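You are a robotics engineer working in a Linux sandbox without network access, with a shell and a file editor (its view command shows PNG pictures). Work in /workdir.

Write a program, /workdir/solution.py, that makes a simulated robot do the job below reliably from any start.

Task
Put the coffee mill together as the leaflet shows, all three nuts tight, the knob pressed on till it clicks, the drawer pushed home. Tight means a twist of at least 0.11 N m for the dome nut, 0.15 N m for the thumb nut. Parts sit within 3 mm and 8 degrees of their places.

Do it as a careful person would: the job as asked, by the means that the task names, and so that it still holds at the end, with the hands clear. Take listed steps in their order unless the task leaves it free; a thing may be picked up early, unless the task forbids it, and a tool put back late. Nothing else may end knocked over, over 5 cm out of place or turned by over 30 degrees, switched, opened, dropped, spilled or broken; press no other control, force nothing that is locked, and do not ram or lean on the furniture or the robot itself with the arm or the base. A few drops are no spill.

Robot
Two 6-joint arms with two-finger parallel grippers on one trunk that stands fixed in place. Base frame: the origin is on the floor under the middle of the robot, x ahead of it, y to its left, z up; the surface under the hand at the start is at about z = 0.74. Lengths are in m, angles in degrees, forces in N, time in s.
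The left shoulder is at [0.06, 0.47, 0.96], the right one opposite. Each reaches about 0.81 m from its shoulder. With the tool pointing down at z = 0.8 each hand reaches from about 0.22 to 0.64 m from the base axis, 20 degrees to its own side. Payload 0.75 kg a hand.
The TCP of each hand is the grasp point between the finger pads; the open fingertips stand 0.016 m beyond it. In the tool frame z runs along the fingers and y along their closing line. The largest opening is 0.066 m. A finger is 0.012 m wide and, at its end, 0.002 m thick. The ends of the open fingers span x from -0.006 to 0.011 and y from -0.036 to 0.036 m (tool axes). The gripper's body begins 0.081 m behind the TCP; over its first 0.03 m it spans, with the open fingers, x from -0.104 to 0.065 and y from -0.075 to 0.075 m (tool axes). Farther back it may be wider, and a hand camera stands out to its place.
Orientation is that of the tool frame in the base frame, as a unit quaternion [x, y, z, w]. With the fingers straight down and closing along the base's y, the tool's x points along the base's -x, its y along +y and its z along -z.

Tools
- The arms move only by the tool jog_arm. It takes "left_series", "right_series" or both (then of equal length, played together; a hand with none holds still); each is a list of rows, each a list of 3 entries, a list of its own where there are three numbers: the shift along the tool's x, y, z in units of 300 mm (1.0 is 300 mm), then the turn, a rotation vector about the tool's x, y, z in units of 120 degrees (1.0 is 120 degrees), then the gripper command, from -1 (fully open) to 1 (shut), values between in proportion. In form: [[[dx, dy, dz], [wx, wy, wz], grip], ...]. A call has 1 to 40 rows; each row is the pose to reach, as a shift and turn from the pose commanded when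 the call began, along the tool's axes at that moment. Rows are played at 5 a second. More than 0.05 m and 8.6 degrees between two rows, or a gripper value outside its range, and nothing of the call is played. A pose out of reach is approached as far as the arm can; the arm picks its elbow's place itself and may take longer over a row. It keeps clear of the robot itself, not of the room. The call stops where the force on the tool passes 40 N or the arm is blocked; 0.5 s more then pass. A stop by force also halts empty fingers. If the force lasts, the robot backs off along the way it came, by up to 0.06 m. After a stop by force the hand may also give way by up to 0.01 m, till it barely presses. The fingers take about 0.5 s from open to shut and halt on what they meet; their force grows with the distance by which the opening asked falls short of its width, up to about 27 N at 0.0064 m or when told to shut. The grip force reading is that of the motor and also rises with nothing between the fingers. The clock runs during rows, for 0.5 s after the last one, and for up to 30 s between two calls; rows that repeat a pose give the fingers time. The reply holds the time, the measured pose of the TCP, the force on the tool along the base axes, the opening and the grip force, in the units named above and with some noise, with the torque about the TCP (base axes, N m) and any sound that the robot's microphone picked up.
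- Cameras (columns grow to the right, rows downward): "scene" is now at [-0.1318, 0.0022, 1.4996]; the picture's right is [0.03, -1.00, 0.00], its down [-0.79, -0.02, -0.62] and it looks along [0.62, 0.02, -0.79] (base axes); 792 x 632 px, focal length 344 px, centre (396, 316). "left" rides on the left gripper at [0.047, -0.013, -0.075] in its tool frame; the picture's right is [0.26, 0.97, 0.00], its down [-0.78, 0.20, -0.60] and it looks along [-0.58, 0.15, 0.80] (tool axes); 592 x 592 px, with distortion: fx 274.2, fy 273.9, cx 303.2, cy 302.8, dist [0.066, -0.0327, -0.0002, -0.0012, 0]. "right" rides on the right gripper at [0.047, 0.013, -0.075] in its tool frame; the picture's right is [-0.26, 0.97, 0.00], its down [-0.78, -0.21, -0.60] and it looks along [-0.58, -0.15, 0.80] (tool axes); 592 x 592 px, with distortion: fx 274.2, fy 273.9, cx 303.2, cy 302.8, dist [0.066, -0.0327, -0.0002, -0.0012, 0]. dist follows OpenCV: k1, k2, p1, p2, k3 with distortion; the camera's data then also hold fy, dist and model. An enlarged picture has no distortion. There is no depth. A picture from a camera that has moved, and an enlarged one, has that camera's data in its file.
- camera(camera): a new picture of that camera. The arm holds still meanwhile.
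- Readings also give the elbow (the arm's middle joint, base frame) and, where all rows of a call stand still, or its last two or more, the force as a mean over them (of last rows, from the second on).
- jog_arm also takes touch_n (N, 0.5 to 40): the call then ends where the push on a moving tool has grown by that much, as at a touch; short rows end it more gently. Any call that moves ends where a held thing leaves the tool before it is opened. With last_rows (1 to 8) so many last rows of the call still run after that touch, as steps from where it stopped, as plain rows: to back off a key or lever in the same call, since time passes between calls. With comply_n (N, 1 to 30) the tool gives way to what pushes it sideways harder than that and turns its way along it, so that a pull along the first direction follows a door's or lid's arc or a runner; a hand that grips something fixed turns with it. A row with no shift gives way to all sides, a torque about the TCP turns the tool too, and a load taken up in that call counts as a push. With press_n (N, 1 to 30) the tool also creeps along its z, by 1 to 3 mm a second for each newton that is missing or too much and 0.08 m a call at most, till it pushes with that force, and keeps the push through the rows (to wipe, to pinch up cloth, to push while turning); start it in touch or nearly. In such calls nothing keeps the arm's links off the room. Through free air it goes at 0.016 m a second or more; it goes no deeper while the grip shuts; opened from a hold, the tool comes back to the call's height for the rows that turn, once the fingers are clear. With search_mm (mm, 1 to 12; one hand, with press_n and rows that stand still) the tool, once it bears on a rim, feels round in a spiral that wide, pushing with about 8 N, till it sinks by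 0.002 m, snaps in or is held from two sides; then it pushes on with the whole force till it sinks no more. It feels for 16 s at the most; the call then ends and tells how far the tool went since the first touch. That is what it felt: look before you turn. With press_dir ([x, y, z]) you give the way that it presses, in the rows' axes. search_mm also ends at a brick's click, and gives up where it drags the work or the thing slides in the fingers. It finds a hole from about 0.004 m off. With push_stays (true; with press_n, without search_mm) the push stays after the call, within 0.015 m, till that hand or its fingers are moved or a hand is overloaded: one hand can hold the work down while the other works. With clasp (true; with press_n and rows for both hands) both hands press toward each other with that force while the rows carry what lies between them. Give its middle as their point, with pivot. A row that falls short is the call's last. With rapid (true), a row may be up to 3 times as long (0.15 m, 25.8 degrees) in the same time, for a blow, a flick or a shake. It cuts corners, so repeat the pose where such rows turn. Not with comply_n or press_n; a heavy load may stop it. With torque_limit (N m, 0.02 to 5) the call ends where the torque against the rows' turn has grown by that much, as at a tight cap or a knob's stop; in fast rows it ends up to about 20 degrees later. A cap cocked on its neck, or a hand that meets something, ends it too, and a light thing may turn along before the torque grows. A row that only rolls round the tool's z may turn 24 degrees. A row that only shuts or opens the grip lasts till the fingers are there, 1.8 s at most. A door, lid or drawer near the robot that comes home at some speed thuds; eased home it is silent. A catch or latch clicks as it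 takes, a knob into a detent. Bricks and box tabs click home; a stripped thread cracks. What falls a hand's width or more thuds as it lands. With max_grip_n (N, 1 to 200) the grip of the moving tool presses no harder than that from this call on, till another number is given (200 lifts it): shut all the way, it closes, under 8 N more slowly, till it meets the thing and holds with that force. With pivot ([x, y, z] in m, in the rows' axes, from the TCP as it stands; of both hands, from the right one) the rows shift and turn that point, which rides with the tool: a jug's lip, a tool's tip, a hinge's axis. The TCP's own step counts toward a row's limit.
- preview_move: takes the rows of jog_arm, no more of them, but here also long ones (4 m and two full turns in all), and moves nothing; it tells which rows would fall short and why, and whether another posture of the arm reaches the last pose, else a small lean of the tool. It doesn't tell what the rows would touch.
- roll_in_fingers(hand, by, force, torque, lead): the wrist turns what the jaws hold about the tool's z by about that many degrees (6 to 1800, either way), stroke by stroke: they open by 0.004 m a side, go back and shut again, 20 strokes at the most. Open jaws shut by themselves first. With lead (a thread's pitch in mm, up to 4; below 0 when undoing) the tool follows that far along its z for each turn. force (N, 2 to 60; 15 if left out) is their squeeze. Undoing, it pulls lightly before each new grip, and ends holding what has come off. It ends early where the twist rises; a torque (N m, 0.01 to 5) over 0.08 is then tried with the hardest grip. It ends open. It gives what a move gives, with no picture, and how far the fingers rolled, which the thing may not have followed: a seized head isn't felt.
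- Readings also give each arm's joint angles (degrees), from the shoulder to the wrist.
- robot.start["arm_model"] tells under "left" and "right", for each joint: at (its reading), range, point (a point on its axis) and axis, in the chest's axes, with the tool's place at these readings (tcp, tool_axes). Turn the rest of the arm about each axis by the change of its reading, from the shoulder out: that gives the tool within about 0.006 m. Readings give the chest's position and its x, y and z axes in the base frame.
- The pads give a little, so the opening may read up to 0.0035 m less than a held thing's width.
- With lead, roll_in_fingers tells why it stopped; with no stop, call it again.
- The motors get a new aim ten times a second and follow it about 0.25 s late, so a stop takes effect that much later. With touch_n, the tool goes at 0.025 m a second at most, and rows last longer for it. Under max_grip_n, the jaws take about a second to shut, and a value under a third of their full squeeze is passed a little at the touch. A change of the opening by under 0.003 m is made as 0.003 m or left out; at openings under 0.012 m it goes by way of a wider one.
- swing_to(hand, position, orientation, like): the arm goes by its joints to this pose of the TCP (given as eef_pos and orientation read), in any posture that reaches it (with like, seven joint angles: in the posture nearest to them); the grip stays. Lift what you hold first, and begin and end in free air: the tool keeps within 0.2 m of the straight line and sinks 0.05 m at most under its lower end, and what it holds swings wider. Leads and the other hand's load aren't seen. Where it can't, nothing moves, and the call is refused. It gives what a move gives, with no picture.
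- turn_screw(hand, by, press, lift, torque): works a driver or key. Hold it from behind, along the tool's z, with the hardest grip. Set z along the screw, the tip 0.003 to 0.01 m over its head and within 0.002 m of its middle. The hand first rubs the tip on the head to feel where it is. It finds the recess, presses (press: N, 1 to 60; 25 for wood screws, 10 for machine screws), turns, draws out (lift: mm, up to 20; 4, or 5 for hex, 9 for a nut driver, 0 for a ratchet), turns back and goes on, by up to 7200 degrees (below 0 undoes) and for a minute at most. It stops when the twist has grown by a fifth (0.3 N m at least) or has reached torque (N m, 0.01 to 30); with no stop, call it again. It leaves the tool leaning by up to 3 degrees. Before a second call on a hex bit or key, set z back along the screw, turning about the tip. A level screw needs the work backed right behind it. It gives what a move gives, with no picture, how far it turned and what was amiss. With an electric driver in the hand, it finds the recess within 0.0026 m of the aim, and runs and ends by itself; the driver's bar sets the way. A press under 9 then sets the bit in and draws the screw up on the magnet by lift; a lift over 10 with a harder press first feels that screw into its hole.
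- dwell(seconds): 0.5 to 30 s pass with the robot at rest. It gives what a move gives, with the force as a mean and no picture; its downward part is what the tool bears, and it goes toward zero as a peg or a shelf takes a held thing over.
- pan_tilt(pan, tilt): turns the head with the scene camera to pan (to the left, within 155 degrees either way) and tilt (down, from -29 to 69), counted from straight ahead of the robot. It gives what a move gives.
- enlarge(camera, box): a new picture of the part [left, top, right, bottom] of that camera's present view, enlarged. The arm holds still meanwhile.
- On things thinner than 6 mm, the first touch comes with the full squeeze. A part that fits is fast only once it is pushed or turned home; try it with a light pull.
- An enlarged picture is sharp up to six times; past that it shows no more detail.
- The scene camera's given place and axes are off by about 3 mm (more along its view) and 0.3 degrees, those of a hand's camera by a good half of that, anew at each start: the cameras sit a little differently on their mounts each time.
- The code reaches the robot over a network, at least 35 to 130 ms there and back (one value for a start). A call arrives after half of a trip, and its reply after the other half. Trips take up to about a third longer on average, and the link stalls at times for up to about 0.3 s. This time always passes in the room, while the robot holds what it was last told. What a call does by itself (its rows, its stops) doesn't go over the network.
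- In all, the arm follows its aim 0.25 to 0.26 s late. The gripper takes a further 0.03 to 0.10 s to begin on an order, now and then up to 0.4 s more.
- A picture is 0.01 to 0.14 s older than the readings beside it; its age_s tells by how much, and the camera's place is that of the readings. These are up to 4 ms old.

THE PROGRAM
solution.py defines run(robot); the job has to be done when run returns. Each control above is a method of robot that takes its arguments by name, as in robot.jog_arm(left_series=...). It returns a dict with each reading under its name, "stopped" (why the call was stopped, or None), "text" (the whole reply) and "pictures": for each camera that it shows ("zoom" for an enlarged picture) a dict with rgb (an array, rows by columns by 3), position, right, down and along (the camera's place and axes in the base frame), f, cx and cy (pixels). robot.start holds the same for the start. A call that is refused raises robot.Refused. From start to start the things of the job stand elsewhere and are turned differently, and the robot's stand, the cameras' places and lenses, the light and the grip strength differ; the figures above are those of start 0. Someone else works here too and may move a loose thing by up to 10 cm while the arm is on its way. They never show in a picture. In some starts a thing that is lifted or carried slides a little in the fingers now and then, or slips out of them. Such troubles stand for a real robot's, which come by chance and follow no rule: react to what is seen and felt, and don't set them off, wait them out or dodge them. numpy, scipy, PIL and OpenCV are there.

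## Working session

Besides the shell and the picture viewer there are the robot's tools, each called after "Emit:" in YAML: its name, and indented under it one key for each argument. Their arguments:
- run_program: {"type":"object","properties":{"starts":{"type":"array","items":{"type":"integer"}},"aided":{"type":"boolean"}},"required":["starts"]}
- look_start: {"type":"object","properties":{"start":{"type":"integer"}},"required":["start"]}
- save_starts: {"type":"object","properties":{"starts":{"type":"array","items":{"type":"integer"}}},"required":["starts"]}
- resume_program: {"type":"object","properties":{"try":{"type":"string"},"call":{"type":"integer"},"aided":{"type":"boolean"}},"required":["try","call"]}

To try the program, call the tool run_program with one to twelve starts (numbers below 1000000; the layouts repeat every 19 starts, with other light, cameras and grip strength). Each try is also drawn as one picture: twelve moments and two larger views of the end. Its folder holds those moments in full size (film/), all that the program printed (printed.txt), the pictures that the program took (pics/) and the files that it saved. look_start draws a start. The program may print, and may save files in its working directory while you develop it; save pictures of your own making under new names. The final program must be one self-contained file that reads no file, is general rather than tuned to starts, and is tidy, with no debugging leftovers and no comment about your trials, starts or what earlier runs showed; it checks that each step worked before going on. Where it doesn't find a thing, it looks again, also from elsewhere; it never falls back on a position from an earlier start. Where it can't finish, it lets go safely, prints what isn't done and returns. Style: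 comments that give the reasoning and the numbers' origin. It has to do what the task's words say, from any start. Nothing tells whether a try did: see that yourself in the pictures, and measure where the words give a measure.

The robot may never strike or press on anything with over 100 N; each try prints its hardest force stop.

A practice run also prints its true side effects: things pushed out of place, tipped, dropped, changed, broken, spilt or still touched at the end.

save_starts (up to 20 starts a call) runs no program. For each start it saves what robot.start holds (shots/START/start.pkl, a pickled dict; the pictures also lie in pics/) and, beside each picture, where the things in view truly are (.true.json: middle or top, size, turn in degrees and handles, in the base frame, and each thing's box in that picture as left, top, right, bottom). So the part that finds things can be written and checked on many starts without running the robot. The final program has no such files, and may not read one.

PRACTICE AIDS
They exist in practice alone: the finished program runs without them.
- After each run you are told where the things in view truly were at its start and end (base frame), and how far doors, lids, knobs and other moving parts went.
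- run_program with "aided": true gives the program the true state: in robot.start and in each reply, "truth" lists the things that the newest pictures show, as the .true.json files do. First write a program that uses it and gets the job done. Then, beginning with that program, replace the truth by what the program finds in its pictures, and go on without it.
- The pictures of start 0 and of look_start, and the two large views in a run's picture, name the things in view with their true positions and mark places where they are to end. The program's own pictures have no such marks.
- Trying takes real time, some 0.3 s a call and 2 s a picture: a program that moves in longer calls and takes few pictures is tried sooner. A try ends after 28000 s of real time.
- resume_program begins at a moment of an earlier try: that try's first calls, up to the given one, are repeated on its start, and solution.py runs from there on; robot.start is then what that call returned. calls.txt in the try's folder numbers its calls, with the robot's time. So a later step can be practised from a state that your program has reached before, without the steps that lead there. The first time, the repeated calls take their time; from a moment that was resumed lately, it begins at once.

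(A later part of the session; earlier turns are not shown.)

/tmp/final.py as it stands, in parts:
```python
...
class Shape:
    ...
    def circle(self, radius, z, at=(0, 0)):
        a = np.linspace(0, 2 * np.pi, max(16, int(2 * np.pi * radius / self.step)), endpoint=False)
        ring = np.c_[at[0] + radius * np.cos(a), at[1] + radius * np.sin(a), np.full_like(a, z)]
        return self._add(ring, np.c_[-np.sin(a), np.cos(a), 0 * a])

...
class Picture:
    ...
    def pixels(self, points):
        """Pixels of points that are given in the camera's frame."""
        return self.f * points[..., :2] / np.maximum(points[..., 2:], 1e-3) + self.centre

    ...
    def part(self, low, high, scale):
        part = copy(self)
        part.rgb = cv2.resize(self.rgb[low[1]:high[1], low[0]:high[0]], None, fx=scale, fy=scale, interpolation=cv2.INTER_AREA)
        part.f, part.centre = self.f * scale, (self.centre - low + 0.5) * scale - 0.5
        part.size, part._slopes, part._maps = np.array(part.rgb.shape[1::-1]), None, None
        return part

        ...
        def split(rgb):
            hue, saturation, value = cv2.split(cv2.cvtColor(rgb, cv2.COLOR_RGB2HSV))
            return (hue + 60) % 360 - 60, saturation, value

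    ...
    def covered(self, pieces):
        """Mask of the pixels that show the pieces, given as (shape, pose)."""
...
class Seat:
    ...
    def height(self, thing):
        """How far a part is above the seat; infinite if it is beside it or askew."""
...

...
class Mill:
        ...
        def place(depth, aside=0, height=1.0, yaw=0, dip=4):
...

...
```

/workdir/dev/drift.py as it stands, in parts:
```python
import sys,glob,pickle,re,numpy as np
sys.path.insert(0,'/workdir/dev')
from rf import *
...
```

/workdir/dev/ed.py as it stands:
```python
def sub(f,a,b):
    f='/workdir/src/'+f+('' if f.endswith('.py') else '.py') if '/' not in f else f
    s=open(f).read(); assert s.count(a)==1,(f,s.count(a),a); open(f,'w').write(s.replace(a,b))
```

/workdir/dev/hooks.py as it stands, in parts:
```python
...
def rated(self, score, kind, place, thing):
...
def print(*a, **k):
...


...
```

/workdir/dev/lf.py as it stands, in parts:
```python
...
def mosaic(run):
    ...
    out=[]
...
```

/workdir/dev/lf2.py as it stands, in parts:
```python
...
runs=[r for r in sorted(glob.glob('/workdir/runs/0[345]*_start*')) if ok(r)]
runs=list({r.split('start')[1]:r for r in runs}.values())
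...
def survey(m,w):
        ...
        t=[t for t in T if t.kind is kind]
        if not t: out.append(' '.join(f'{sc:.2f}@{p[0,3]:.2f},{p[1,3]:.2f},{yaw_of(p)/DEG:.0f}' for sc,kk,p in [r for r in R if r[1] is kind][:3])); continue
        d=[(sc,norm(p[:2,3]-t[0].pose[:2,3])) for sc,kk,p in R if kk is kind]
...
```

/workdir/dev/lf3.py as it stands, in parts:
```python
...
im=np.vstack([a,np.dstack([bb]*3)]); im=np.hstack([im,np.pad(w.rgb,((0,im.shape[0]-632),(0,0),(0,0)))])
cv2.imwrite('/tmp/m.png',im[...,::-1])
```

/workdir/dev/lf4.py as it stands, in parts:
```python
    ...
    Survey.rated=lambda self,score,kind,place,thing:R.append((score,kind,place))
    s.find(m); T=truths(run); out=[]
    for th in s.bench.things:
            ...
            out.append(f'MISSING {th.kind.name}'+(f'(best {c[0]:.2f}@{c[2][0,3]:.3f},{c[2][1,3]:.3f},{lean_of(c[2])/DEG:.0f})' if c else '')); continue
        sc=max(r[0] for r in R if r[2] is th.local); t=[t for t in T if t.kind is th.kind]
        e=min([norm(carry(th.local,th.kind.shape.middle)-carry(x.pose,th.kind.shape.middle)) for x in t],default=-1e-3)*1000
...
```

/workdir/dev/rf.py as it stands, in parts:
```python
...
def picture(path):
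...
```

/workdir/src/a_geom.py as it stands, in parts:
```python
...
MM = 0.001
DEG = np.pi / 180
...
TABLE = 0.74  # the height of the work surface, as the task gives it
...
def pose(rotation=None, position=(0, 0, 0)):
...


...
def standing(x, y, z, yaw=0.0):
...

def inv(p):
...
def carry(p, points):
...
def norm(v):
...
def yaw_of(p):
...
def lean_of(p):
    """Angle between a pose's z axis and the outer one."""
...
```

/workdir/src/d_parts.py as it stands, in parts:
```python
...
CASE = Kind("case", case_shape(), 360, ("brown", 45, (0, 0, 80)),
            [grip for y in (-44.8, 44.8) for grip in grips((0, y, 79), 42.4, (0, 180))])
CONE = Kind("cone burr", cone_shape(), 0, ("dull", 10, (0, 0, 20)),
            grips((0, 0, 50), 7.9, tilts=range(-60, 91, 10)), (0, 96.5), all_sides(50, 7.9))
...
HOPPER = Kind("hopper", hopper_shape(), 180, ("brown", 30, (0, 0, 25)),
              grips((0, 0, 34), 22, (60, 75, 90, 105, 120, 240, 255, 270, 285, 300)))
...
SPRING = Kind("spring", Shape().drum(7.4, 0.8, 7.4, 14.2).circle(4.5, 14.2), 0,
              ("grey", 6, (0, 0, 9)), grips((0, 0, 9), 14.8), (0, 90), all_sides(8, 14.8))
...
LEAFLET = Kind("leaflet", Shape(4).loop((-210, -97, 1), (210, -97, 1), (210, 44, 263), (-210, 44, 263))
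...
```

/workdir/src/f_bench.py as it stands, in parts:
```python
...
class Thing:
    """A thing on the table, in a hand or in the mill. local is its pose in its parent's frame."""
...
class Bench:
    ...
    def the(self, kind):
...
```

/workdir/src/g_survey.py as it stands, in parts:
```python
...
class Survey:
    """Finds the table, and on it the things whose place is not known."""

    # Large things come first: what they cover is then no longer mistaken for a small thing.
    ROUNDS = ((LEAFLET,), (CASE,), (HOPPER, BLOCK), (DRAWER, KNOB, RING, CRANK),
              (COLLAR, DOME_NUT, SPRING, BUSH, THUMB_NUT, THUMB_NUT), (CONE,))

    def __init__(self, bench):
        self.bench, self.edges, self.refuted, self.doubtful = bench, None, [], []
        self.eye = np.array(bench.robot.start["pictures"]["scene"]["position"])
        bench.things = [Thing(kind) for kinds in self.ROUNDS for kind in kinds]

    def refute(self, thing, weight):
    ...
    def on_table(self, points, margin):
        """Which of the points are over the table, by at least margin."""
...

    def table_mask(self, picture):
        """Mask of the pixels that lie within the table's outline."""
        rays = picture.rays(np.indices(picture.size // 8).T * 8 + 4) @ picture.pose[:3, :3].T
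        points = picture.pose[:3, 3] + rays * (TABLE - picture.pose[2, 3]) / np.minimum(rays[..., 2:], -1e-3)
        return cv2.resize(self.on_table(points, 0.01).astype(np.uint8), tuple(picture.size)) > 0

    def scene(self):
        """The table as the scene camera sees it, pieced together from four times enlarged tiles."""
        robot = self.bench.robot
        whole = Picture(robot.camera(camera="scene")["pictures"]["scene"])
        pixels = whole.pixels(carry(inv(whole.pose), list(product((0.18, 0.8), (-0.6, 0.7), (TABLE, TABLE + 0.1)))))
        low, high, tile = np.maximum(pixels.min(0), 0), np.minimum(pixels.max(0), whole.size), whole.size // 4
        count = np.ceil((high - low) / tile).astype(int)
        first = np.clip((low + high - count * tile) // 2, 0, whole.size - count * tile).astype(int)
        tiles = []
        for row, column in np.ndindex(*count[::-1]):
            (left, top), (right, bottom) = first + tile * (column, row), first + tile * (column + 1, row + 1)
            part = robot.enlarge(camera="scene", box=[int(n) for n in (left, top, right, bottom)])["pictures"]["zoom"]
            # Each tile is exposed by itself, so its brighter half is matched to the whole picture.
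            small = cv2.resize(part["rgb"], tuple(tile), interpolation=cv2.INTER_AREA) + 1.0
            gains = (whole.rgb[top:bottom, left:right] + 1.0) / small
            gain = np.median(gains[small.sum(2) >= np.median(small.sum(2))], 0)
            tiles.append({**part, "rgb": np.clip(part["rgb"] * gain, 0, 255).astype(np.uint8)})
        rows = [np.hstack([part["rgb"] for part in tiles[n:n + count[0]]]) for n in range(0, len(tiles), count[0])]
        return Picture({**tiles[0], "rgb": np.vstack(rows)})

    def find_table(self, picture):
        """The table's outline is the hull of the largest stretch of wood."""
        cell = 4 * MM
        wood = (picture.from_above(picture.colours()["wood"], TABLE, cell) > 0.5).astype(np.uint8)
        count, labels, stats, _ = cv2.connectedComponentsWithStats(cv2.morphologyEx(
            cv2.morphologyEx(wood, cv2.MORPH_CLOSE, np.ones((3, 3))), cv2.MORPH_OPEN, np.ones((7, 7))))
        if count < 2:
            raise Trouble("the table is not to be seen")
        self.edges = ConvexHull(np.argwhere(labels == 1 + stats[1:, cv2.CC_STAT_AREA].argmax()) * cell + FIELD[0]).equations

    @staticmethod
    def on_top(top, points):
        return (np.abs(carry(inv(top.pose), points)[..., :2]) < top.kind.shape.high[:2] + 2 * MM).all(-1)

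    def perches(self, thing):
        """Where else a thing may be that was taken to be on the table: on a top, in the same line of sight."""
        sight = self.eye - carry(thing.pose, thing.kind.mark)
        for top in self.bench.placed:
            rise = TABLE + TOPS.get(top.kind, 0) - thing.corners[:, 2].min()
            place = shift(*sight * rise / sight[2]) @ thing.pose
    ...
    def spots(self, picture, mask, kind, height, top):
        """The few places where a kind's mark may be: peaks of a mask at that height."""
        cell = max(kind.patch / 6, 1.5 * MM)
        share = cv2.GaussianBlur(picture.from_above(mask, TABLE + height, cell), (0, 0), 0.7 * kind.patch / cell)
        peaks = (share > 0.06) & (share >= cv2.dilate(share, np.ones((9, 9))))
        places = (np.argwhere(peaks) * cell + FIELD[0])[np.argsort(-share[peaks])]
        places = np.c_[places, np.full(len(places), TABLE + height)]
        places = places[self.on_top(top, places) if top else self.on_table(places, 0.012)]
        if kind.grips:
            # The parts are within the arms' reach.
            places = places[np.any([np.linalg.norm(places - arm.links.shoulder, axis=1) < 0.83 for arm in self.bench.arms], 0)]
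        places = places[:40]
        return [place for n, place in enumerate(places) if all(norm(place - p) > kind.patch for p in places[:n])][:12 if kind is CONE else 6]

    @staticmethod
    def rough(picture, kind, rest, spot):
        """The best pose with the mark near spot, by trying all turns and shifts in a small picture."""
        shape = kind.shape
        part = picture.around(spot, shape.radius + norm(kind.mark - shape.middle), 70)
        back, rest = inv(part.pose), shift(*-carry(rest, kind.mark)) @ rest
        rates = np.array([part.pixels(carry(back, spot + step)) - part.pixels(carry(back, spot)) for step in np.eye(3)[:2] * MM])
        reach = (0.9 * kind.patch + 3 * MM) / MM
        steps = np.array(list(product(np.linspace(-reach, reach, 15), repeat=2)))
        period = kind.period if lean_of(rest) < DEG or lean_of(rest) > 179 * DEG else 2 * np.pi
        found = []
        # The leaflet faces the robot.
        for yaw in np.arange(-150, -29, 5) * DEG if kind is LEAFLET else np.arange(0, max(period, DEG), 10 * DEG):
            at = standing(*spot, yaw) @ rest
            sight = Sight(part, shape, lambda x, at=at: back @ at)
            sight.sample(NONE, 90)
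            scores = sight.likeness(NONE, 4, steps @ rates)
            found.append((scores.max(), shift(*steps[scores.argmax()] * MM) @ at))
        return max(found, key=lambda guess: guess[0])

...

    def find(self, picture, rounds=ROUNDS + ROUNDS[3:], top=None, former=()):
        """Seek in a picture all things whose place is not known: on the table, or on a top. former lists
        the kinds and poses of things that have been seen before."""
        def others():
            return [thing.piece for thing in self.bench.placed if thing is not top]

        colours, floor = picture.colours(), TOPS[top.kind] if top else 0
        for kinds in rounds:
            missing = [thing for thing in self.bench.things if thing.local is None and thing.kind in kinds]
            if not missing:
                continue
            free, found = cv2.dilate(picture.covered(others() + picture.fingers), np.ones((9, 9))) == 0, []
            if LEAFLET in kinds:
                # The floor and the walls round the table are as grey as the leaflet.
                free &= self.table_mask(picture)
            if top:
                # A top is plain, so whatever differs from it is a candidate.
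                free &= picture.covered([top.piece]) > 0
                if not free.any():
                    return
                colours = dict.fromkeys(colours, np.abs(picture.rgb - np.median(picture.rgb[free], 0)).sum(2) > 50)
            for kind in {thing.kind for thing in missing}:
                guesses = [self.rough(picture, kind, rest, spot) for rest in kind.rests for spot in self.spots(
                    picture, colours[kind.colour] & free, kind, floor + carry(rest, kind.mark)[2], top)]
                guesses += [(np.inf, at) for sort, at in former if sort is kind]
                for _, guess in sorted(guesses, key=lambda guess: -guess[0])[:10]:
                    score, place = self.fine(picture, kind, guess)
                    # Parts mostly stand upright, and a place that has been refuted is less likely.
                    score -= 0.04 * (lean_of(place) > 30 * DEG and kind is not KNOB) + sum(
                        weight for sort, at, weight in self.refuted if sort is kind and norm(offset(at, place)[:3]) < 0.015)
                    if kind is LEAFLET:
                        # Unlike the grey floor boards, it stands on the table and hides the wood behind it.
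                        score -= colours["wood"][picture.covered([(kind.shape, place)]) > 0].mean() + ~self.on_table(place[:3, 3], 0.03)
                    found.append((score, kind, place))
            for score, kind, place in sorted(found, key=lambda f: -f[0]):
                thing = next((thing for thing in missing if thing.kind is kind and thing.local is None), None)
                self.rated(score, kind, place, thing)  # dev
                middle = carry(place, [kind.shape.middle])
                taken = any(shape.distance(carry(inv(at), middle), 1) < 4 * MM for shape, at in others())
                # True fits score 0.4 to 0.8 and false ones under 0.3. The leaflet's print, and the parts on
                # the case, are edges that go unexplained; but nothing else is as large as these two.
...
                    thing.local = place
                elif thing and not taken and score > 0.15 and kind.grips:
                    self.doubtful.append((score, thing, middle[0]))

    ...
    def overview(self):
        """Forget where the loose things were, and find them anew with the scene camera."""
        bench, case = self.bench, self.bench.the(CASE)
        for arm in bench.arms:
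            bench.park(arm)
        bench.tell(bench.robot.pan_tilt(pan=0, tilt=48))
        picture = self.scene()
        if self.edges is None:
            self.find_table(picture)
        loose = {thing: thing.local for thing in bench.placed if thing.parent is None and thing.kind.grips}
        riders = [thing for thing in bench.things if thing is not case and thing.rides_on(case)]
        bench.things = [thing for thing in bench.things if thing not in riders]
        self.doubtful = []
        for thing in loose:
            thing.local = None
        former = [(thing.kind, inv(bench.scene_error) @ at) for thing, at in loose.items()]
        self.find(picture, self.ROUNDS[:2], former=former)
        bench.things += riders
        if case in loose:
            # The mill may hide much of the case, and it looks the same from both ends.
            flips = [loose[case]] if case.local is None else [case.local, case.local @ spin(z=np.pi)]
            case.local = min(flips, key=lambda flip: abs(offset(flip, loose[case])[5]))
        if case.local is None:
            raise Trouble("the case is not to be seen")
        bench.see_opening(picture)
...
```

Emit:
run_program:
  starts: [122,123,125,126]
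  aided: true

```text
start 122: the program ran to its end; ended at 316 s after 260 calls; force stops 0; side effects: none; picture: runs/056_start122/film.png
truly, at the start (base frame, m): mill case middle [0.427, 0.036, 0.786], turned -2.0 degrees; cone burr middle [0.426, 0.439, 0.796], turned -79.0 degrees; ring burr middle [0.329, 0.29, 0.751], turned -37.0 degrees; bean hopper middle [0.535, -0.197, 0.759], turned 170.0 degrees; shaft bush middle [0.555, 0.45, 0.749], turned -99.0 degrees; thrust collar middle [0.331, -0.296, 0.744], turned -112.0 degrees; mill crank middle [0.324, -0.089, 0.752], turned 25.0 degrees; grounds drawer middle [0.507, 0.215, 0.76], turned 117.0 degrees; thumb nut middle [0.368, 0.413, 0.751], turned -153.0 degrees; thumb nut middle [0.404, -0.184, 0.751], turned -144.0 degrees; dome nut middle [0.328, -0.415, 0.748], turned -48.0 degrees; crank knob middle [0.5, -0.427, 0.753], turned -70.0 degrees
truly, at the end (base frame, m): mill case middle [0.364, -0.028, 0.786], turned 147.0 degrees; cone burr middle [0.364, -0.028, 0.856], turned -142.0 degrees; ring burr middle [0.364, -0.029, 0.823], turned -33.0 degrees; bean hopper middle [0.364, -0.028, 0.839], turned 147.0 degrees; shaft bush middle [0.555, 0.45, 0.749], turned -99.0 degrees; thrust collar middle [0.331, -0.296, 0.744], turned -112.0 degrees; mill crank middle [0.319, -0.178, 0.752], turned 0.0 degrees; grounds drawer middle [0.507, 0.215, 0.76], turned 117.0 degrees; thumb nut middle [0.368, 0.413, 0.751], turned -153.0 degrees; thumb nut middle [0.404, -0.184, 0.751], turned -144.0 degrees; dome nut middle [0.328, -0.415, 0.748], turned -48.0 degrees; crank knob middle [0.5, -0.427, 0.753], turned -70.0 degrees; parts block middle [0.5, 0.39, 0.752], turned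 -90.0 degrees
survey: all right t 49.8
Trouble: the right arm was stopped on its way.
The mill is put together.
calls 260 t 316.3 pics 66 cpu 53

start 123: the program ran to its end; ended at 348 s after 292 calls; force stops 0; side effects: none; picture: runs/056_start123/film.png
truly, at the start (base frame, m): mill case middle [0.455, 0.068, 0.786], turned -176.0 degrees; cone burr middle [0.567, 0.355, 0.796], turned 76.0 degrees; ring burr middle [0.536, 0.268, 0.751], turned -13.0 degrees; bean hopper middle [0.521, -0.166, 0.759], turned -92.0 degrees; shaft bush middle [0.577, 0.193, 0.749], turned 136.0 degrees; burr spring middle [0.302, 0.098, 0.748], turned 52.0 degrees; thrust collar middle [0.424, -0.317, 0.744], turned 48.0 degrees; mill crank middle [0.36, -0.213, 0.752], turned 41.0 degrees; grounds drawer middle [0.412, 0.225, 0.76], turned 92.0 degrees; thumb nut middle [0.346, 0.293, 0.751], turned -2.0 degrees; thumb nut middle [0.447, -0.421, 0.751], turned 161.0 degrees; dome nut middle [0.425, -0.119, 0.748], turned -50.0 degrees; crank knob middle [0.602, -0.169, 0.753], turned -115.0 degrees
truly, at the end (base frame, m): mill case middle [0.387, -0.029, 0.786], turned 151.0 degrees; cone burr middle [0.387, -0.029, 0.856], turned 34.0 degrees; ring burr middle [0.387, -0.029, 0.823], turned -29.0 degrees; bean hopper middle [0.386, -0.029, 0.839], turned -29.0 degrees; shaft bush middle [0.577, 0.193, 0.749], turned 136.0 degrees; burr spring middle [0.302, 0.098, 0.748], turned 52.0 degrees; thrust collar middle [0.424, -0.317, 0.744], turned 48.0 degrees; mill crank middle [0.36, -0.213, 0.752], turned 41.0 degrees; grounds drawer middle [0.412, 0.225, 0.76], turned 92.0 degrees; thumb nut middle [0.346, 0.293, 0.751], turned -2.0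 degrees; thumb nut middle [0.447, -0.421, 0.751], turned 161.0 degrees; dome nut middle [0.351, -0.152, 0.748], turned -97.0 degrees; crank knob middle [0.605, -0.17, 0.753], turned -63.0 degrees; parts block middle [0.5, 0.39, 0.752], turned -90.0 degrees
survey: ['leaflet off 27 mm lean 0', 'spring off 605 mm lean 90'] t 65.8
The mill is put together.
calls 292 t 347.5 pics 67 cpu 50

start 125: the program ran to its end; ended at 372 s after 305 calls; force stops 0; side effects: none; picture: runs/056_start125/film.png
truly, at the start (base frame, m): mill case middle [0.517, 0.079, 0.786], turned 87.0 degrees; cone burr middle [0.345, 0.311, 0.796], turned 96.0 degrees; ring burr middle [0.377, 0.442, 0.751], turned 38.0 degrees; bean hopper middle [0.625, -0.29, 0.759], turned 42.0 degrees; shaft bush middle [0.559, 0.284, 0.749], turned -45.0 degrees; burr spring middle [0.523, 0.537, 0.748], turned -179.0 degrees; thrust collar middle [0.486, -0.3, 0.744], turned 161.0 degrees; mill crank middle [0.428, -0.186, 0.752], turned -117.0 degrees; grounds drawer middle [0.442, 0.302, 0.76], turned -139.0 degrees; thumb nut middle [0.63, 0.189, 0.751], turned 68.0 degrees; thumb nut middle [0.385, 0.056, 0.751], turned 146.0 degrees; dome nut middle [0.339, -0.039, 0.748], turned 13.0 degrees; crank knob middle [0.346, -0.332, 0.753], turned 111.0 degrees
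truly, at the end (base frame, m): mill case middle [0.405, -0.06, 0.786], turned 165.0 degrees; cone burr middle [0.404, -0.06, 0.856], turned 3.0 degrees; ring burr middle [0.405, -0.06, 0.823], turned -105.0 degrees; bean hopper middle [0.405, -0.06, 0.839], turned 165.0 degrees; shaft bush middle [0.559, 0.284, 0.749], turned -45.0 degrees; burr spring middle [0.523, 0.537, 0.748], turned -179.0 degrees; thrust collar middle [0.486, -0.3, 0.744], turned 161.0 degrees; mill crank middle [0.383, -0.178, 0.752], turned 151.0 degrees; grounds drawer middle [0.442, 0.302, 0.76], turned -139.0 degrees; thumb nut middle [0.63, 0.189, 0.751], turned 68.0 degrees; thumb nut middle [0.352, 0.181, 0.751], turned 147.0 degrees; dome nut middle [0.353, 0.119, 0.748], turned 29.0 degrees; crank knob middle [0.346, -0.332, 0.753], turned 111.0 degrees; parts block middle [0.55, 0.44, 0.752], turned -90.0 degrees
survey: all right t 51.6
The mill is put together.
calls 305 t 372.2 pics 67 cpu 46

start 126: the program ran to its end; ended at 348 s after 298 calls; force stops 0; side effects: none; picture: runs/056_start126/film.png
truly, at the start (base frame, m): mill case middle [0.499, 0.018, 0.786], turned 169.0 degrees; cone burr middle [0.502, 0.226, 0.796], turned 68.0 degrees; ring burr middle [0.62, 0.345, 0.751], turned -69.0 degrees; bean hopper middle [0.568, -0.177, 0.759], turned 79.0 degrees; shaft bush middle [0.385, 0.138, 0.749], turned 101.0 degrees; burr spring middle [0.585, 0.134, 0.748], turned -111.0 degrees; thrust collar middle [0.417, -0.267, 0.744], turned -96.0 degrees; mill crank middle [0.388, -0.365, 0.752], turned 175.0 degrees; grounds drawer middle [0.393, 0.258, 0.76], turned 112.0 degrees; thumb nut middle [0.395, 0.366, 0.751], turned 80.0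 degrees; thumb nut middle [0.289, 0.077, 0.751], turned 62.0 degrees; dome nut middle [0.434, -0.196, 0.748], turned 63.0 degrees; crank knob middle [0.341, -0.012, 0.753], turned -109.0 degrees; parts block middle [0.5, 0.39, 0.752], turned -90.0 degrees
truly, at the end (base frame, m): mill case middle [0.363, -0.027, 0.786], turned 152.0 degrees; cone burr middle [0.363, -0.027, 0.856], turned 41.0 degrees; ring burr middle [0.363, -0.027, 0.823], turned -117.0 degrees; bean hopper middle [0.363, -0.026, 0.839], turned 152.0 degrees; shaft bush middle [0.385, 0.138, 0.749], turned 101.0 degrees; thrust collar middle [0.417, -0.267, 0.744], turned -96.0 degrees; mill crank middle [0.388, -0.365, 0.752], turned 175.0 degrees; grounds drawer middle [0.393, 0.258, 0.76], turned 112.0 degrees; thumb nut middle [0.395, 0.366, 0.751], turned 80.0 degrees; thumb nut middle [0.316, 0.121, 0.751], turned 61.0 degrees; dome nut middle [0.434, -0.196, 0.748], turned 63.0 degrees; crank knob middle [0.32, -0.151, 0.753], turned -117.0 degrees; parts block middle [0.5, 0.39, 0.752], turned -90.0 degrees
survey: all right t 50.2
The mill is put together.
calls 298 t 347.5 pics 64 cpu 47
```

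```bash
cd /workdir; for r in runs/056*; do echo "## $r"; grep "^===\|Trouble\|^relay\|^slide\|^plan" $r/log.txt | cut -c1-110; done
```

```text
## runs/056_start122
=== s01 at call 25 t 49.8 cpu 14
slide right [360. -30. 740.] 150.0 ['crank']
=== s02 at call 71 t 110.8 cpu 23
plan cone burr left 0.43 tilt 10 10
=== s03 at call 116 t 164.1 cpu 29
plan ring burr left 1.79 tilt 10 10
=== s04 at call 173 t 217.7 cpu 35
plan hopper right 0.29 tilt 10 10
Trouble: the right arm was stopped on its way.
plan hopper right 0.22 tilt 10 10
=== s05 at call 255 t 306.4 cpu 53
## runs/056_start123
=== s01 at call 33 t 65.8 cpu 17
slide left [380. -30. 740.] 150.00000000000003 ['dome nut']
=== s02 at call 80 t 123.2 cpu 26
plan cone burr left 0.47 tilt 10 10
=== s03 at call 126 t 171.0 cpu 31
plan ring burr left 0.9 tilt 20 20
=== s04 at call 198 t 247.4 cpu 40
plan hopper right 0.27 tilt 10 10
=== s05 at call 287 t 336.3 cpu 50
## runs/056_start125
=== s01 at call 27 t 51.6 cpu 16
slide left [400. -60. 740.] 165.0 ['crank', 'dome nut', 'thumb nut']
=== s02 at call 122 t 167.8 cpu 26
plan cone burr left 2.31 tilt 20 20
=== s03 at call 189 t 231.7 cpu 32
plan ring burr left 3.4 tilt 30 30
=== s04 at call 244 t 297.0 cpu 38
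plan hopper right 0.75 tilt 10 10
=== s05 at call 300 t 359.4 cpu 46
## runs/056_start126
=== s01 at call 25 t 50.2 cpu 14
slide left [360. -30. 740.] 150.0 ['knob', 'thumb nut']
=== s02 at call 99 t 143.2 cpu 26
plan cone burr left 0.26 tilt 10 10
=== s03 at call 183 t 221.7 cpu 33
plan ring burr left 0.51 tilt 20 20
=== s04 at call 238 t 277.5 cpu 40
plan hopper right 0.3 tilt 10 10
=== s05 at call 293 t 336.4 cpu 47
```

```bash
cd /workdir; grep -n "rated" runs/056_start123/log.txt | head -40; grep -B12 -A3 Trouble runs/056_start122/log.txt | cut -c1-220; cd dev; cat > lf5.py <<'EOF'
from lf2 import *
run='/workdir/runs/056_start123'
m,w=mosaic(run); s=survey(m,w); R=[]
Survey.rated=lambda self,score,kind,place,thing:R.append((score,kind,place))
s.find(m)
im=m.rgb.copy()
for sc,k,p in R:
    if k is SPRING:
        print(round(sc,2),p[:3,3]/MM,lean_of(p)/DEG); u=m.pixels(carry(inv(m.pose),p[:3,3])).astype(int); cv2.circle(im,tuple(int(x) for x in u),25,(0,255,0),2); cv2.putText(im,f'{sc:.2f}',(int(u[0])+25,int(u[1])),0,1,(0,255,0),2)
cv2.imwrite('/tmp/m.png',cv2.resize(im,None,fx=.6,fy=.6,interpolation=cv2.INTER_AREA)[...,::-1])
EOF
python lf5.py
```

```text
1:  rated case 0.57 [463.2  62.1] 0 -176
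2:  rated parts block 0.74 [508.3 386.4] 0 90
3:  rated hopper 0.66 [ 531.3 -174.2] 0 89
4:  rated crank 0.73 [ 341.5 -245.6] 0 41
5:  rated ring burr 0.71 [544.5 263.8] 0 78
6:  rated drawer 0.62 [450.  221.5] 0 92
7:  rated knob 0.32 [ 607.3 -192.5] 82 68
8:  rated collar 0.78 [ 434.2 -327.6] 0 0
9:  rated thumb nut 0.76 [352.1 288.2] 0 0
10:  rated thumb nut 0.73 [ 457.9 -432.8] 0 0
11:  rated bush 0.7 [586.3 188.1] 0 0
12:  rated dome nut 0.61 [ 434.  -127.4] 0 0
13:  rated spring 0.33 [ 431.8 -123.5] 0 0
14:  rated spring 0.27 [ 435.8 -131.6] 90 90
15:  rated cone burr 0.55 [575.2 351.5] 0 0
32:  rated spring 0.31 [827.1 291.7] 90 -70
33:  rated spring 0.31 [827.1 291.7] 90 -70
34:  rated spring 0.38 [849.7 356. ] 90 120
 fit 32 call 179 t 229.6: hopper [ 0.1 -0.4 -0.2] [-0.  0.  0.2] | hopper:0.94(400)
   creep [  1.3  -1.3 -17.8] [-0.1 -0.1  0. ] lead [2.4 0.  2.3] f [4.1 1.4 5. ]
   creep [  0.4  -0.7 -14.3] [-0.1 -0.2  0.1] lead [2.1 0.  2.8] f [2.  1.7 5.6]
   creep [ -0.2  -0.8 -11.7] [-0.  -0.1  0.1] lead [ 1.8 -0.5  2.5] f [3.4 2.2 4.5]
   creep [-0.4 -0.2 -9.1] [-0.  -0.1  0.1] lead [ 1.4 -0.3  2.1] f [3.1 2.8 4.5]
   creep [-0.3 -0.1 -5.8] [-0.  -0.1  0.2] lead [ 1.2 -0.1  2.4] f [3.7 2.1 4.5]
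   creep [-0.1  0.  -3.5] [-0.  -0.1  0.2] lead [1.2 0.2 1.7] f [3.8 2.2 4.6]
   creep [0.5 0.2 0.7] [ 0.  -0.2  0.2] lead [1.6 0.7 2.9] f [1.2 1.1 5. ]
pick hopper right miss [0.6 0.2 0.6] [-0.1  0.1  0.2]
gap 0.0207 0.022
 fit 33 call 188 t 237.6: hopper [-0.6 -0. -0.1] [ 1.3 -0.4 7.2] | hopper:0.74(400)
   [189 jog_arm] stopped in row 6 (right hand): the held thing left the tool; the commanded pose is now the measured one stopped in row 6 (right hand): the held thing left the tool; the commanded pose is now the measured
Trouble: the right arm was stopped on its way.
  rated case 0.49 [362.3 -22.5] 0 -32
  opening -1 39 0.37 44
  rated hopper 0.68 [ 518.1 -190.1] 0 158
0.33 [ 431.8 -123.5  739.2] 0.0
0.27 [ 435.8 -131.6  747.4] 90.0
0.19 [697.7 -24.1 747.4] 90.0
0.17 [697.4 -89.8 739.2] 0.0
0.14 [ 705.3 -168.   739.2] 0.0
0.12 [703.2 -20.  739.2] 0.0
0.11 [ 720.2 -103.9  747.4] 90.0
0.1 [ 728.9 -188.3  747.4] 90.0
0.09 [710.4 -86.2 747.4] 90.0
0.03 [677.6 173.4 747.4] 90.0
0.19 [697.7 -24.1 747.4] 90.0
0.17 [697.4 -89.8 739.2] 0.0
0.16 [696.8 -78.5 739.2] 0.0
0.14 [ 705.3 -168.   739.2] 0.0
0.12 [703.2 -20.  739.2] 0.0
0.11 [ 720.2 -103.9  747.4] 90.0
0.1 [ 728.9 -188.3  747.4] 90.0
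0.09 [710.4 -86.2 747.4] 90.0
0.08 [712.  -89.2 747.4] 90.0
0.03 [677.6 173.4 747.4] 90.0
```

View /tmp/m.png

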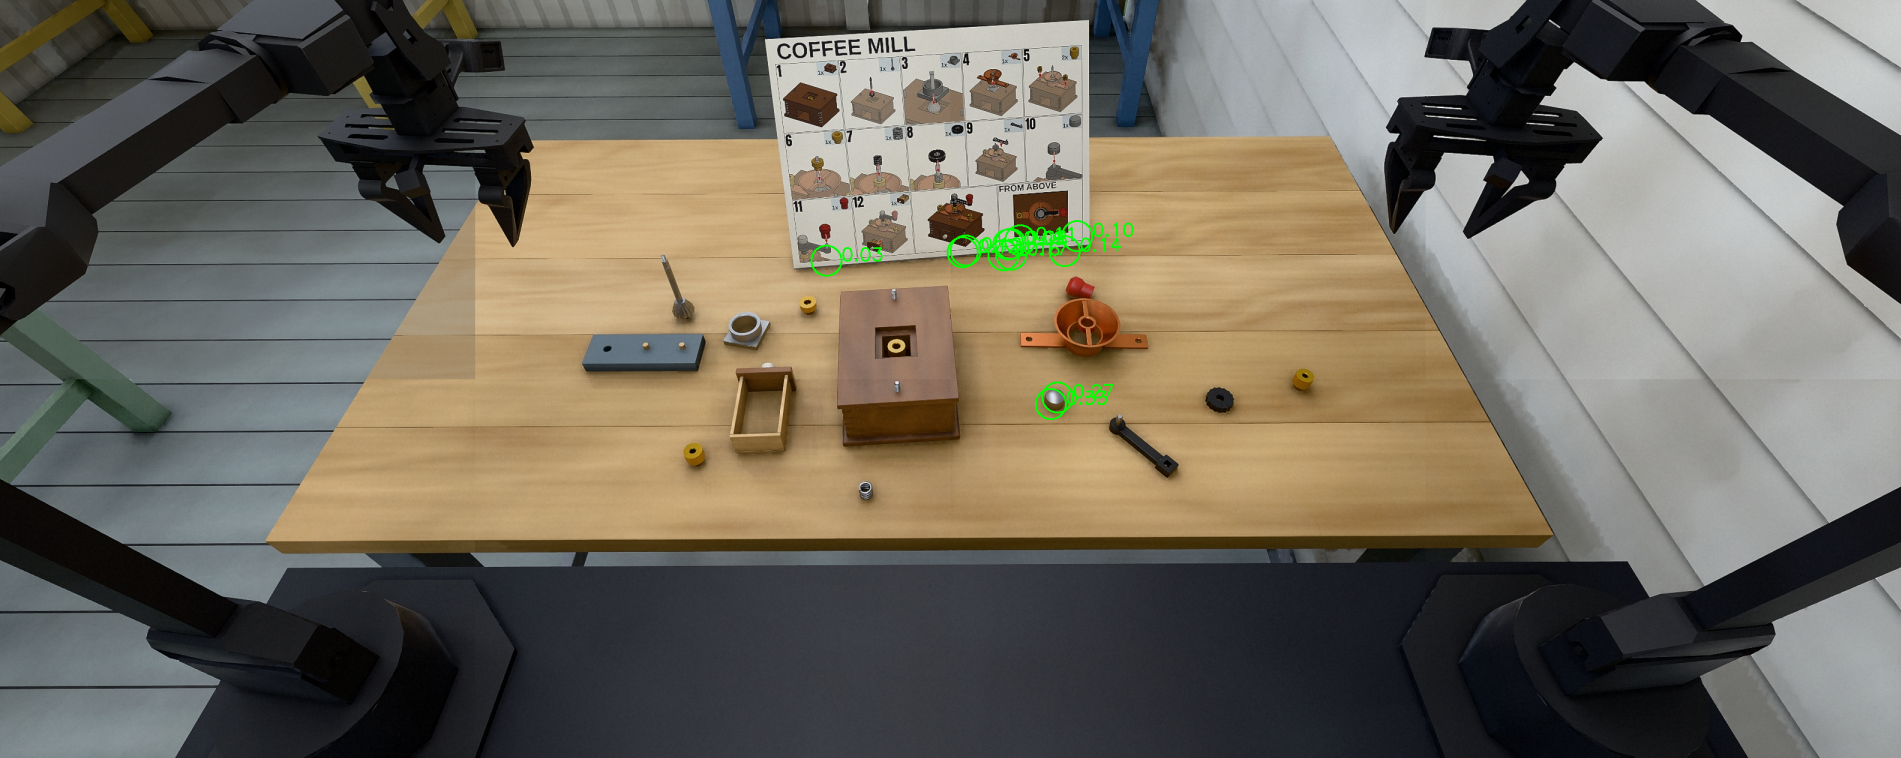

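```bash
cd /workdir; grep -n "^from\|^import" src/a_geom.py; python - <<'EOF'
import sys; sys.path.insert(0,'/workdir/dev')
from ed import *
sub('g_survey','''    ROUNDS = ((LEAFLET,), (CASE,), (HOPPER''','''    ROUNDS = ((CASE,), (HOPPER''')
sub('g_survey','''        bench.things = [Thing(kind) for kinds in self.ROUNDS for kind in kinds]
''','''        bench.things = [Thing(kind) for kind in sum(self.ROUNDS, (LEAFLET,))]
''')
s=open('/workdir/src/g_survey.py').read()
a=s.index('    def table_mask'); b=s.index('    def scene(self)')
s=s[:a]+s[b:]
open('/workdir/src/g_survey.py','w').write(s)
sub('g_survey','''    @staticmethod
    def on_top(''','''    def find_leaflet(self, picture):
        """The leaflet faces the robot, and stands where it covers the most grey and the least wood. Only what
        lies within the table's outline counts, as the floor and the walls are grey too."""
        def loss(x):
            return -weights[small.covered([(LEAFLET.shape, standing(*x[:2], TABLE, x[2]))]) > 0].sum()

        small = picture.part(np.zeros(2, int), picture.size, 0.25)
        rays, colours = small.rays(np.indices(small.size).T) @ small.pose[:3, :3].T, small.colours()
        points = small.pose[:3, 3] + rays * (TABLE - small.pose[2, 3]) / np.minimum(rays[..., 2:], -1e-3)
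        weights = (1.0 * colours["grey"] - colours["wood"]) * self.on_table(points, 0.01)
        x = np.array(min(product(np.arange(0.5, 0.95, 0.04), np.arange(-0.5, 0.6, 0.05), [-90 * DEG]), key=loss))
        for size in (1, 0.3):
            steps = size * np.vstack([np.zeros(3), np.diag([0.03, 0.03, 10 * DEG])])
            x = minimize(loss, x, method="Nelder-Mead", options={"initial_simplex": x + steps, "maxfev": 150}).x
        # It covers some 5000 of these pixels.
        if loss(x) < -500:
            self.bench.the(LEAFLET).local = standing(*x[:2], TABLE, x[2])
        self.rated(-loss(x) / 1000, LEAFLET, standing(*x[:2], TABLE, x[2]), True)  # dev

    @staticmethod
    def on_top(''')
sub('g_survey','''        """The few places where a kind's mark may be: peaks of a mask at that height."""''','''        """The places where a kind's mark may be: peaks of a mask at that height, the highest first."""''')
sub('g_survey','''        places = places[:40]
        return [place for n, place in enumerate(places) if all(norm(place - p) > kind.patch for p in places[:n])][:12 if kind is CONE else 6]
''','''        # Under 4 pixels, a knot in the wood passes for a part.
        places = places[picture.f * kind.patch > 4 * np.linalg.norm(places - picture.pose[:3, 3], axis=1)][:100]
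        return [place for n, place in enumerate(places) if all(norm(place - p) > kind.patch for p in places[:n])]
''')
sub('g_survey','''        # The leaflet faces the robot.
        for yaw in np.arange(-150, -29, 5) * DEG if kind is LEAFLET else np.arange(0, max(period, DEG), 10 * DEG):''','''        for yaw in np.arange(0, max(period, DEG), 10 * DEG):''')
sub('g_survey','''rounds=ROUNDS + ROUNDS[3:], top''','''rounds=ROUNDS + ROUNDS[2:], top''')
sub('g_survey','''        for kinds in rounds:
            missing =''','''        for number, kinds in enumerate(rounds):
            missing =''')
sub('g_survey','''            if LEAFLET in kinds:
                # The floor and the walls round the table are as grey as the leaflet.
                free &= self.table_mask(picture)
''','')
sub('g_survey','''                guesses = [self.rough(picture, kind, rest, spot) for rest in kind.rests for spot in self.spots(
                    picture, colours[kind.colour] & free, kind, floor + carry(rest, kind.mark)[2], top)]
''','''                # A second round for the same things goes on to the less likely spots.
                count = 20 if kinds in rounds[:number] else 12 if kind is CONE else 6
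                guesses = [self.rough(picture, kind, rest, spot) for rest in kind.rests for spot in self.spots(
                    picture, colours[kind.colour] & free, kind, floor + carry(rest, kind.mark)[2], top)[:count]]
''')
sub('g_survey','''                    if kind is LEAFLET:
                        # Unlike the grey floor boards, it stands on the table and hides the wood behind it.
                        score -= colours["wood"][picture.covered([(kind.shape, place)]) > 0].mean() + ~self.on_table(place[:3, 3], 0.03)
''','')
sub('g_survey','''                # True fits score 0.4 to 0.8 and false ones under 0.3. The leaflet's print, and the parts on
                # the case, are edges that go unexplained; but nothing else is as large as these two.
                if thing and not taken and score > {LEAFLET: 0, CASE: 0.21}.get(kind, 0.32):''','''                # True fits score 0.4 to 0.8 and false ones under 0.3. The parts on the case are edges
                # that go unexplained, but nothing else is as large as the case.
                if thing and not taken and score > (0.21 if kind is CASE else 0.32):''')
sub('g_survey','''            self.find_table(picture)
''','''            self.find_table(picture)
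        if bench.the(LEAFLET).local is None:
            self.find_leaflet(picture)
''')
sub('g_survey','self.find(picture, self.ROUNDS[:2], former=former)','self.find(picture, self.ROUNDS[:1], former=former)')
EOF
grep -n "ROUNDS\|LEAFLET" src/*.py; grep -n "def the" -A3 src/f_bench.py; grep -n "^LEAFLET" -A2 src/d_parts.py
```

```text
8:from collections import namedtuple
9:from copy import copy
10:from functools import partial
11:from itertools import combinations, product
13:import cv2
14:import numpy as np
15:from scipy.optimize import least_squares
16:from scipy.spatial import ConvexHull, KDTree
17:from scipy.spatial.transform import Rotation
src/d_parts.py:156:LEAFLET = Kind("leaflet", Shape(4).loop((-210, -97, 1), (210, -97, 1), (210, 44, 263), (-210, 44, 263))
src/g_survey.py:9:    ROUNDS = ((CASE,), (HOPPER, BLOCK), (DRAWER, KNOB, RING, CRANK),
src/g_survey.py:15:        bench.things = [Thing(kind) for kind in sum(self.ROUNDS, (LEAFLET,))]
src/g_survey.py:59:            return -weights[small.covered([(LEAFLET.shape, standing(*x[:2], TABLE, x[2]))]) > 0].sum()
src/g_survey.py:71:            self.bench.the(LEAFLET).local = standing(*x[:2], TABLE, x[2])
src/g_survey.py:72:        self.rated(-loss(x) / 1000, LEAFLET, standing(*x[:2], TABLE, x[2]), True)  # dev
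src/g_survey.py:140:    def find(self, picture, rounds=ROUNDS + ROUNDS[2:], top=None, former=()):
src/g_survey.py:195:        if bench.the(LEAFLET).local is None:
src/g_survey.py:204:        self.find(picture, self.ROUNDS[:1], former=former)
57:    def the(self, kind):
58-        return next(thing for thing in self.things if thing.kind is kind)
59-
60-    def tell(self, reply):
156:LEAFLET = Kind("leaflet", Shape(4).loop((-210, -97, 1), (210, -97, 1), (210, 44, 263), (-210, 44, 263))
157-               .solid([(x, *yz) for x in (-210, 210) for yz in ((-97, 0), (44, 263), (96, 0))]), 360, ("grey", 110, (0, -54, 80)))
158-TOPS = {BLOCK: 0.016, CASE: 0.08}  # the heights of the flat tops on which a small part may stand instead of the table
```

```bash
cd /workdir; python - <<'EOF'
import sys; sys.path.insert(0,'/workdir/dev')
from ed import *
sub('a_geom','import least_squares','import least_squares, minimize')
sub('/workdir/dev/lf4.py','s.find(m);','s.find_leaflet(m); s.find(m);')
sub('/workdir/dev/lf4.py',"sc=max(r[0] for r in R if r[2] is th.local)","sc=max([r[0] for r in R if r[2] is th.local],default=0)")
EOF
cat > dev/lf6.py <<'EOF'
from lf2 import *
k=int(sys.argv[1]); ims=[]
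for run in runs[k::2]:
    m,w=mosaic(run); s=survey(m,w); R=[]; t0=time.time()
    Survey.rated=lambda self,score,kind,place,thing:R.append((score,kind,place))
    s.find_leaflet(m); t0=time.time()-t0; sc,_,p=R[0]
    cov=m.covered([(LEAFLET.shape,p)]); im=m.rgb.copy(); cv2.drawContours(im,cv2.findContours(cov,0,1)[0],-1,(255,0,255),5)
    u=m.pixels(carry(inv(m.pose),carry(p,[0,-.054,.08]))).astype(int); im=np.pad(im,((400,400),(450,450),(0,0)))[u[1]+100:u[1]+620,u[0]:u[0]+900]
    ims.append(cv2.resize(im,(300,173),interpolation=cv2.INTER_AREA))
    print(run.split('/')[-1],f'{sc:.1f} {p[0,3]:.3f} {p[1,3]:.3f} {yaw_of(p)/DEG:.0f} {t0:.1f}s',flush=True)
ims+=[ims[0]*0]*(-len(ims)%6)
cv2.imwrite(f'/tmp/l{k}.png',np.vstack([np.hstack(ims[i:i+6]) for i in range(0,len(ims),6)])[...,::-1])
EOF
cd dev; export OMP_NUM_THREADS=1; time (python lf6.py 0 > /tmp/a0 2>&1 & python lf6.py 1 > /tmp/a1 2>&1; wait); paste /tmp/a0 /tmp/a1; python -c "
import cv2,numpy as np; cv2.imwrite('/tmp/m.png',np.vstack([cv2.imread('/tmp/l0.png'),cv2.imread('/tmp/l1.png')]))"
```

```text
056_start125 4.7 0.777 0.117 -95 0.1s	056_start123 2.9 0.791 0.018 -84 0.1s
055_start107 4.9 0.802 0.078 -83 0.1s	055_start106 5.3 0.781 0.120 -95 0.1s
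054_start83 5.0 0.732 0.091 -78 0.1s	054_start80 5.2 0.654 0.037 -87 0.1s
054_start76 3.1 0.794 0.055 -91 0.1s	051_start63 4.8 0.800 0.154 -90 0.1s
051_start54 3.2 0.789 0.040 -94 0.1s	050_start43 5.9 0.712 0.065 -88 0.1s
051_start40 3.4 0.778 0.162 -79 0.1s	034_start30 3.5 0.778 0.107 -96 0.2s
034_start29 3.1 0.791 0.001 -89 0.1s	034_start28 4.6 0.770 0.025 -84 0.2s
034_start27 4.0 0.774 0.015 -82 0.1s	034_start26 5.8 0.738 0.102 -78 0.2s
034_start25 4.4 0.802 0.158 -90 0.2s	034_start24 7.6 0.692 0.062 -88 0.2s
034_start21 5.2 0.779 0.171 -78 0.1s	034_start20 6.8 0.757 0.136 -88 0.1s
033_start19 3.3 0.788 0.058 -91 0.2s	041_start18 4.4 0.827 0.139 -85 0.1s
041_start17 4.7 0.773 0.001 -95 0.1s	041_start10 4.2 0.796 0.001 -88 0.2s
035_start8 4.5 0.771 0.019 -82 0.1s	038_start6 3.6 0.799 0.147 -90 0.1s
038_start5 5.2 0.699 0.059 -88 0.1s	036_start4 6.4 0.650 0.036 -87 0.2s
037_start3 4.8 0.802 0.092 -76 0.1s	035_start2 5.3 0.782 0.158 -79 0.2s
035_start0 2.1 0.810 0.048 -91 0.2s	
real	0m14.167s
user	0m24.041s
sys	0m3.360s
```

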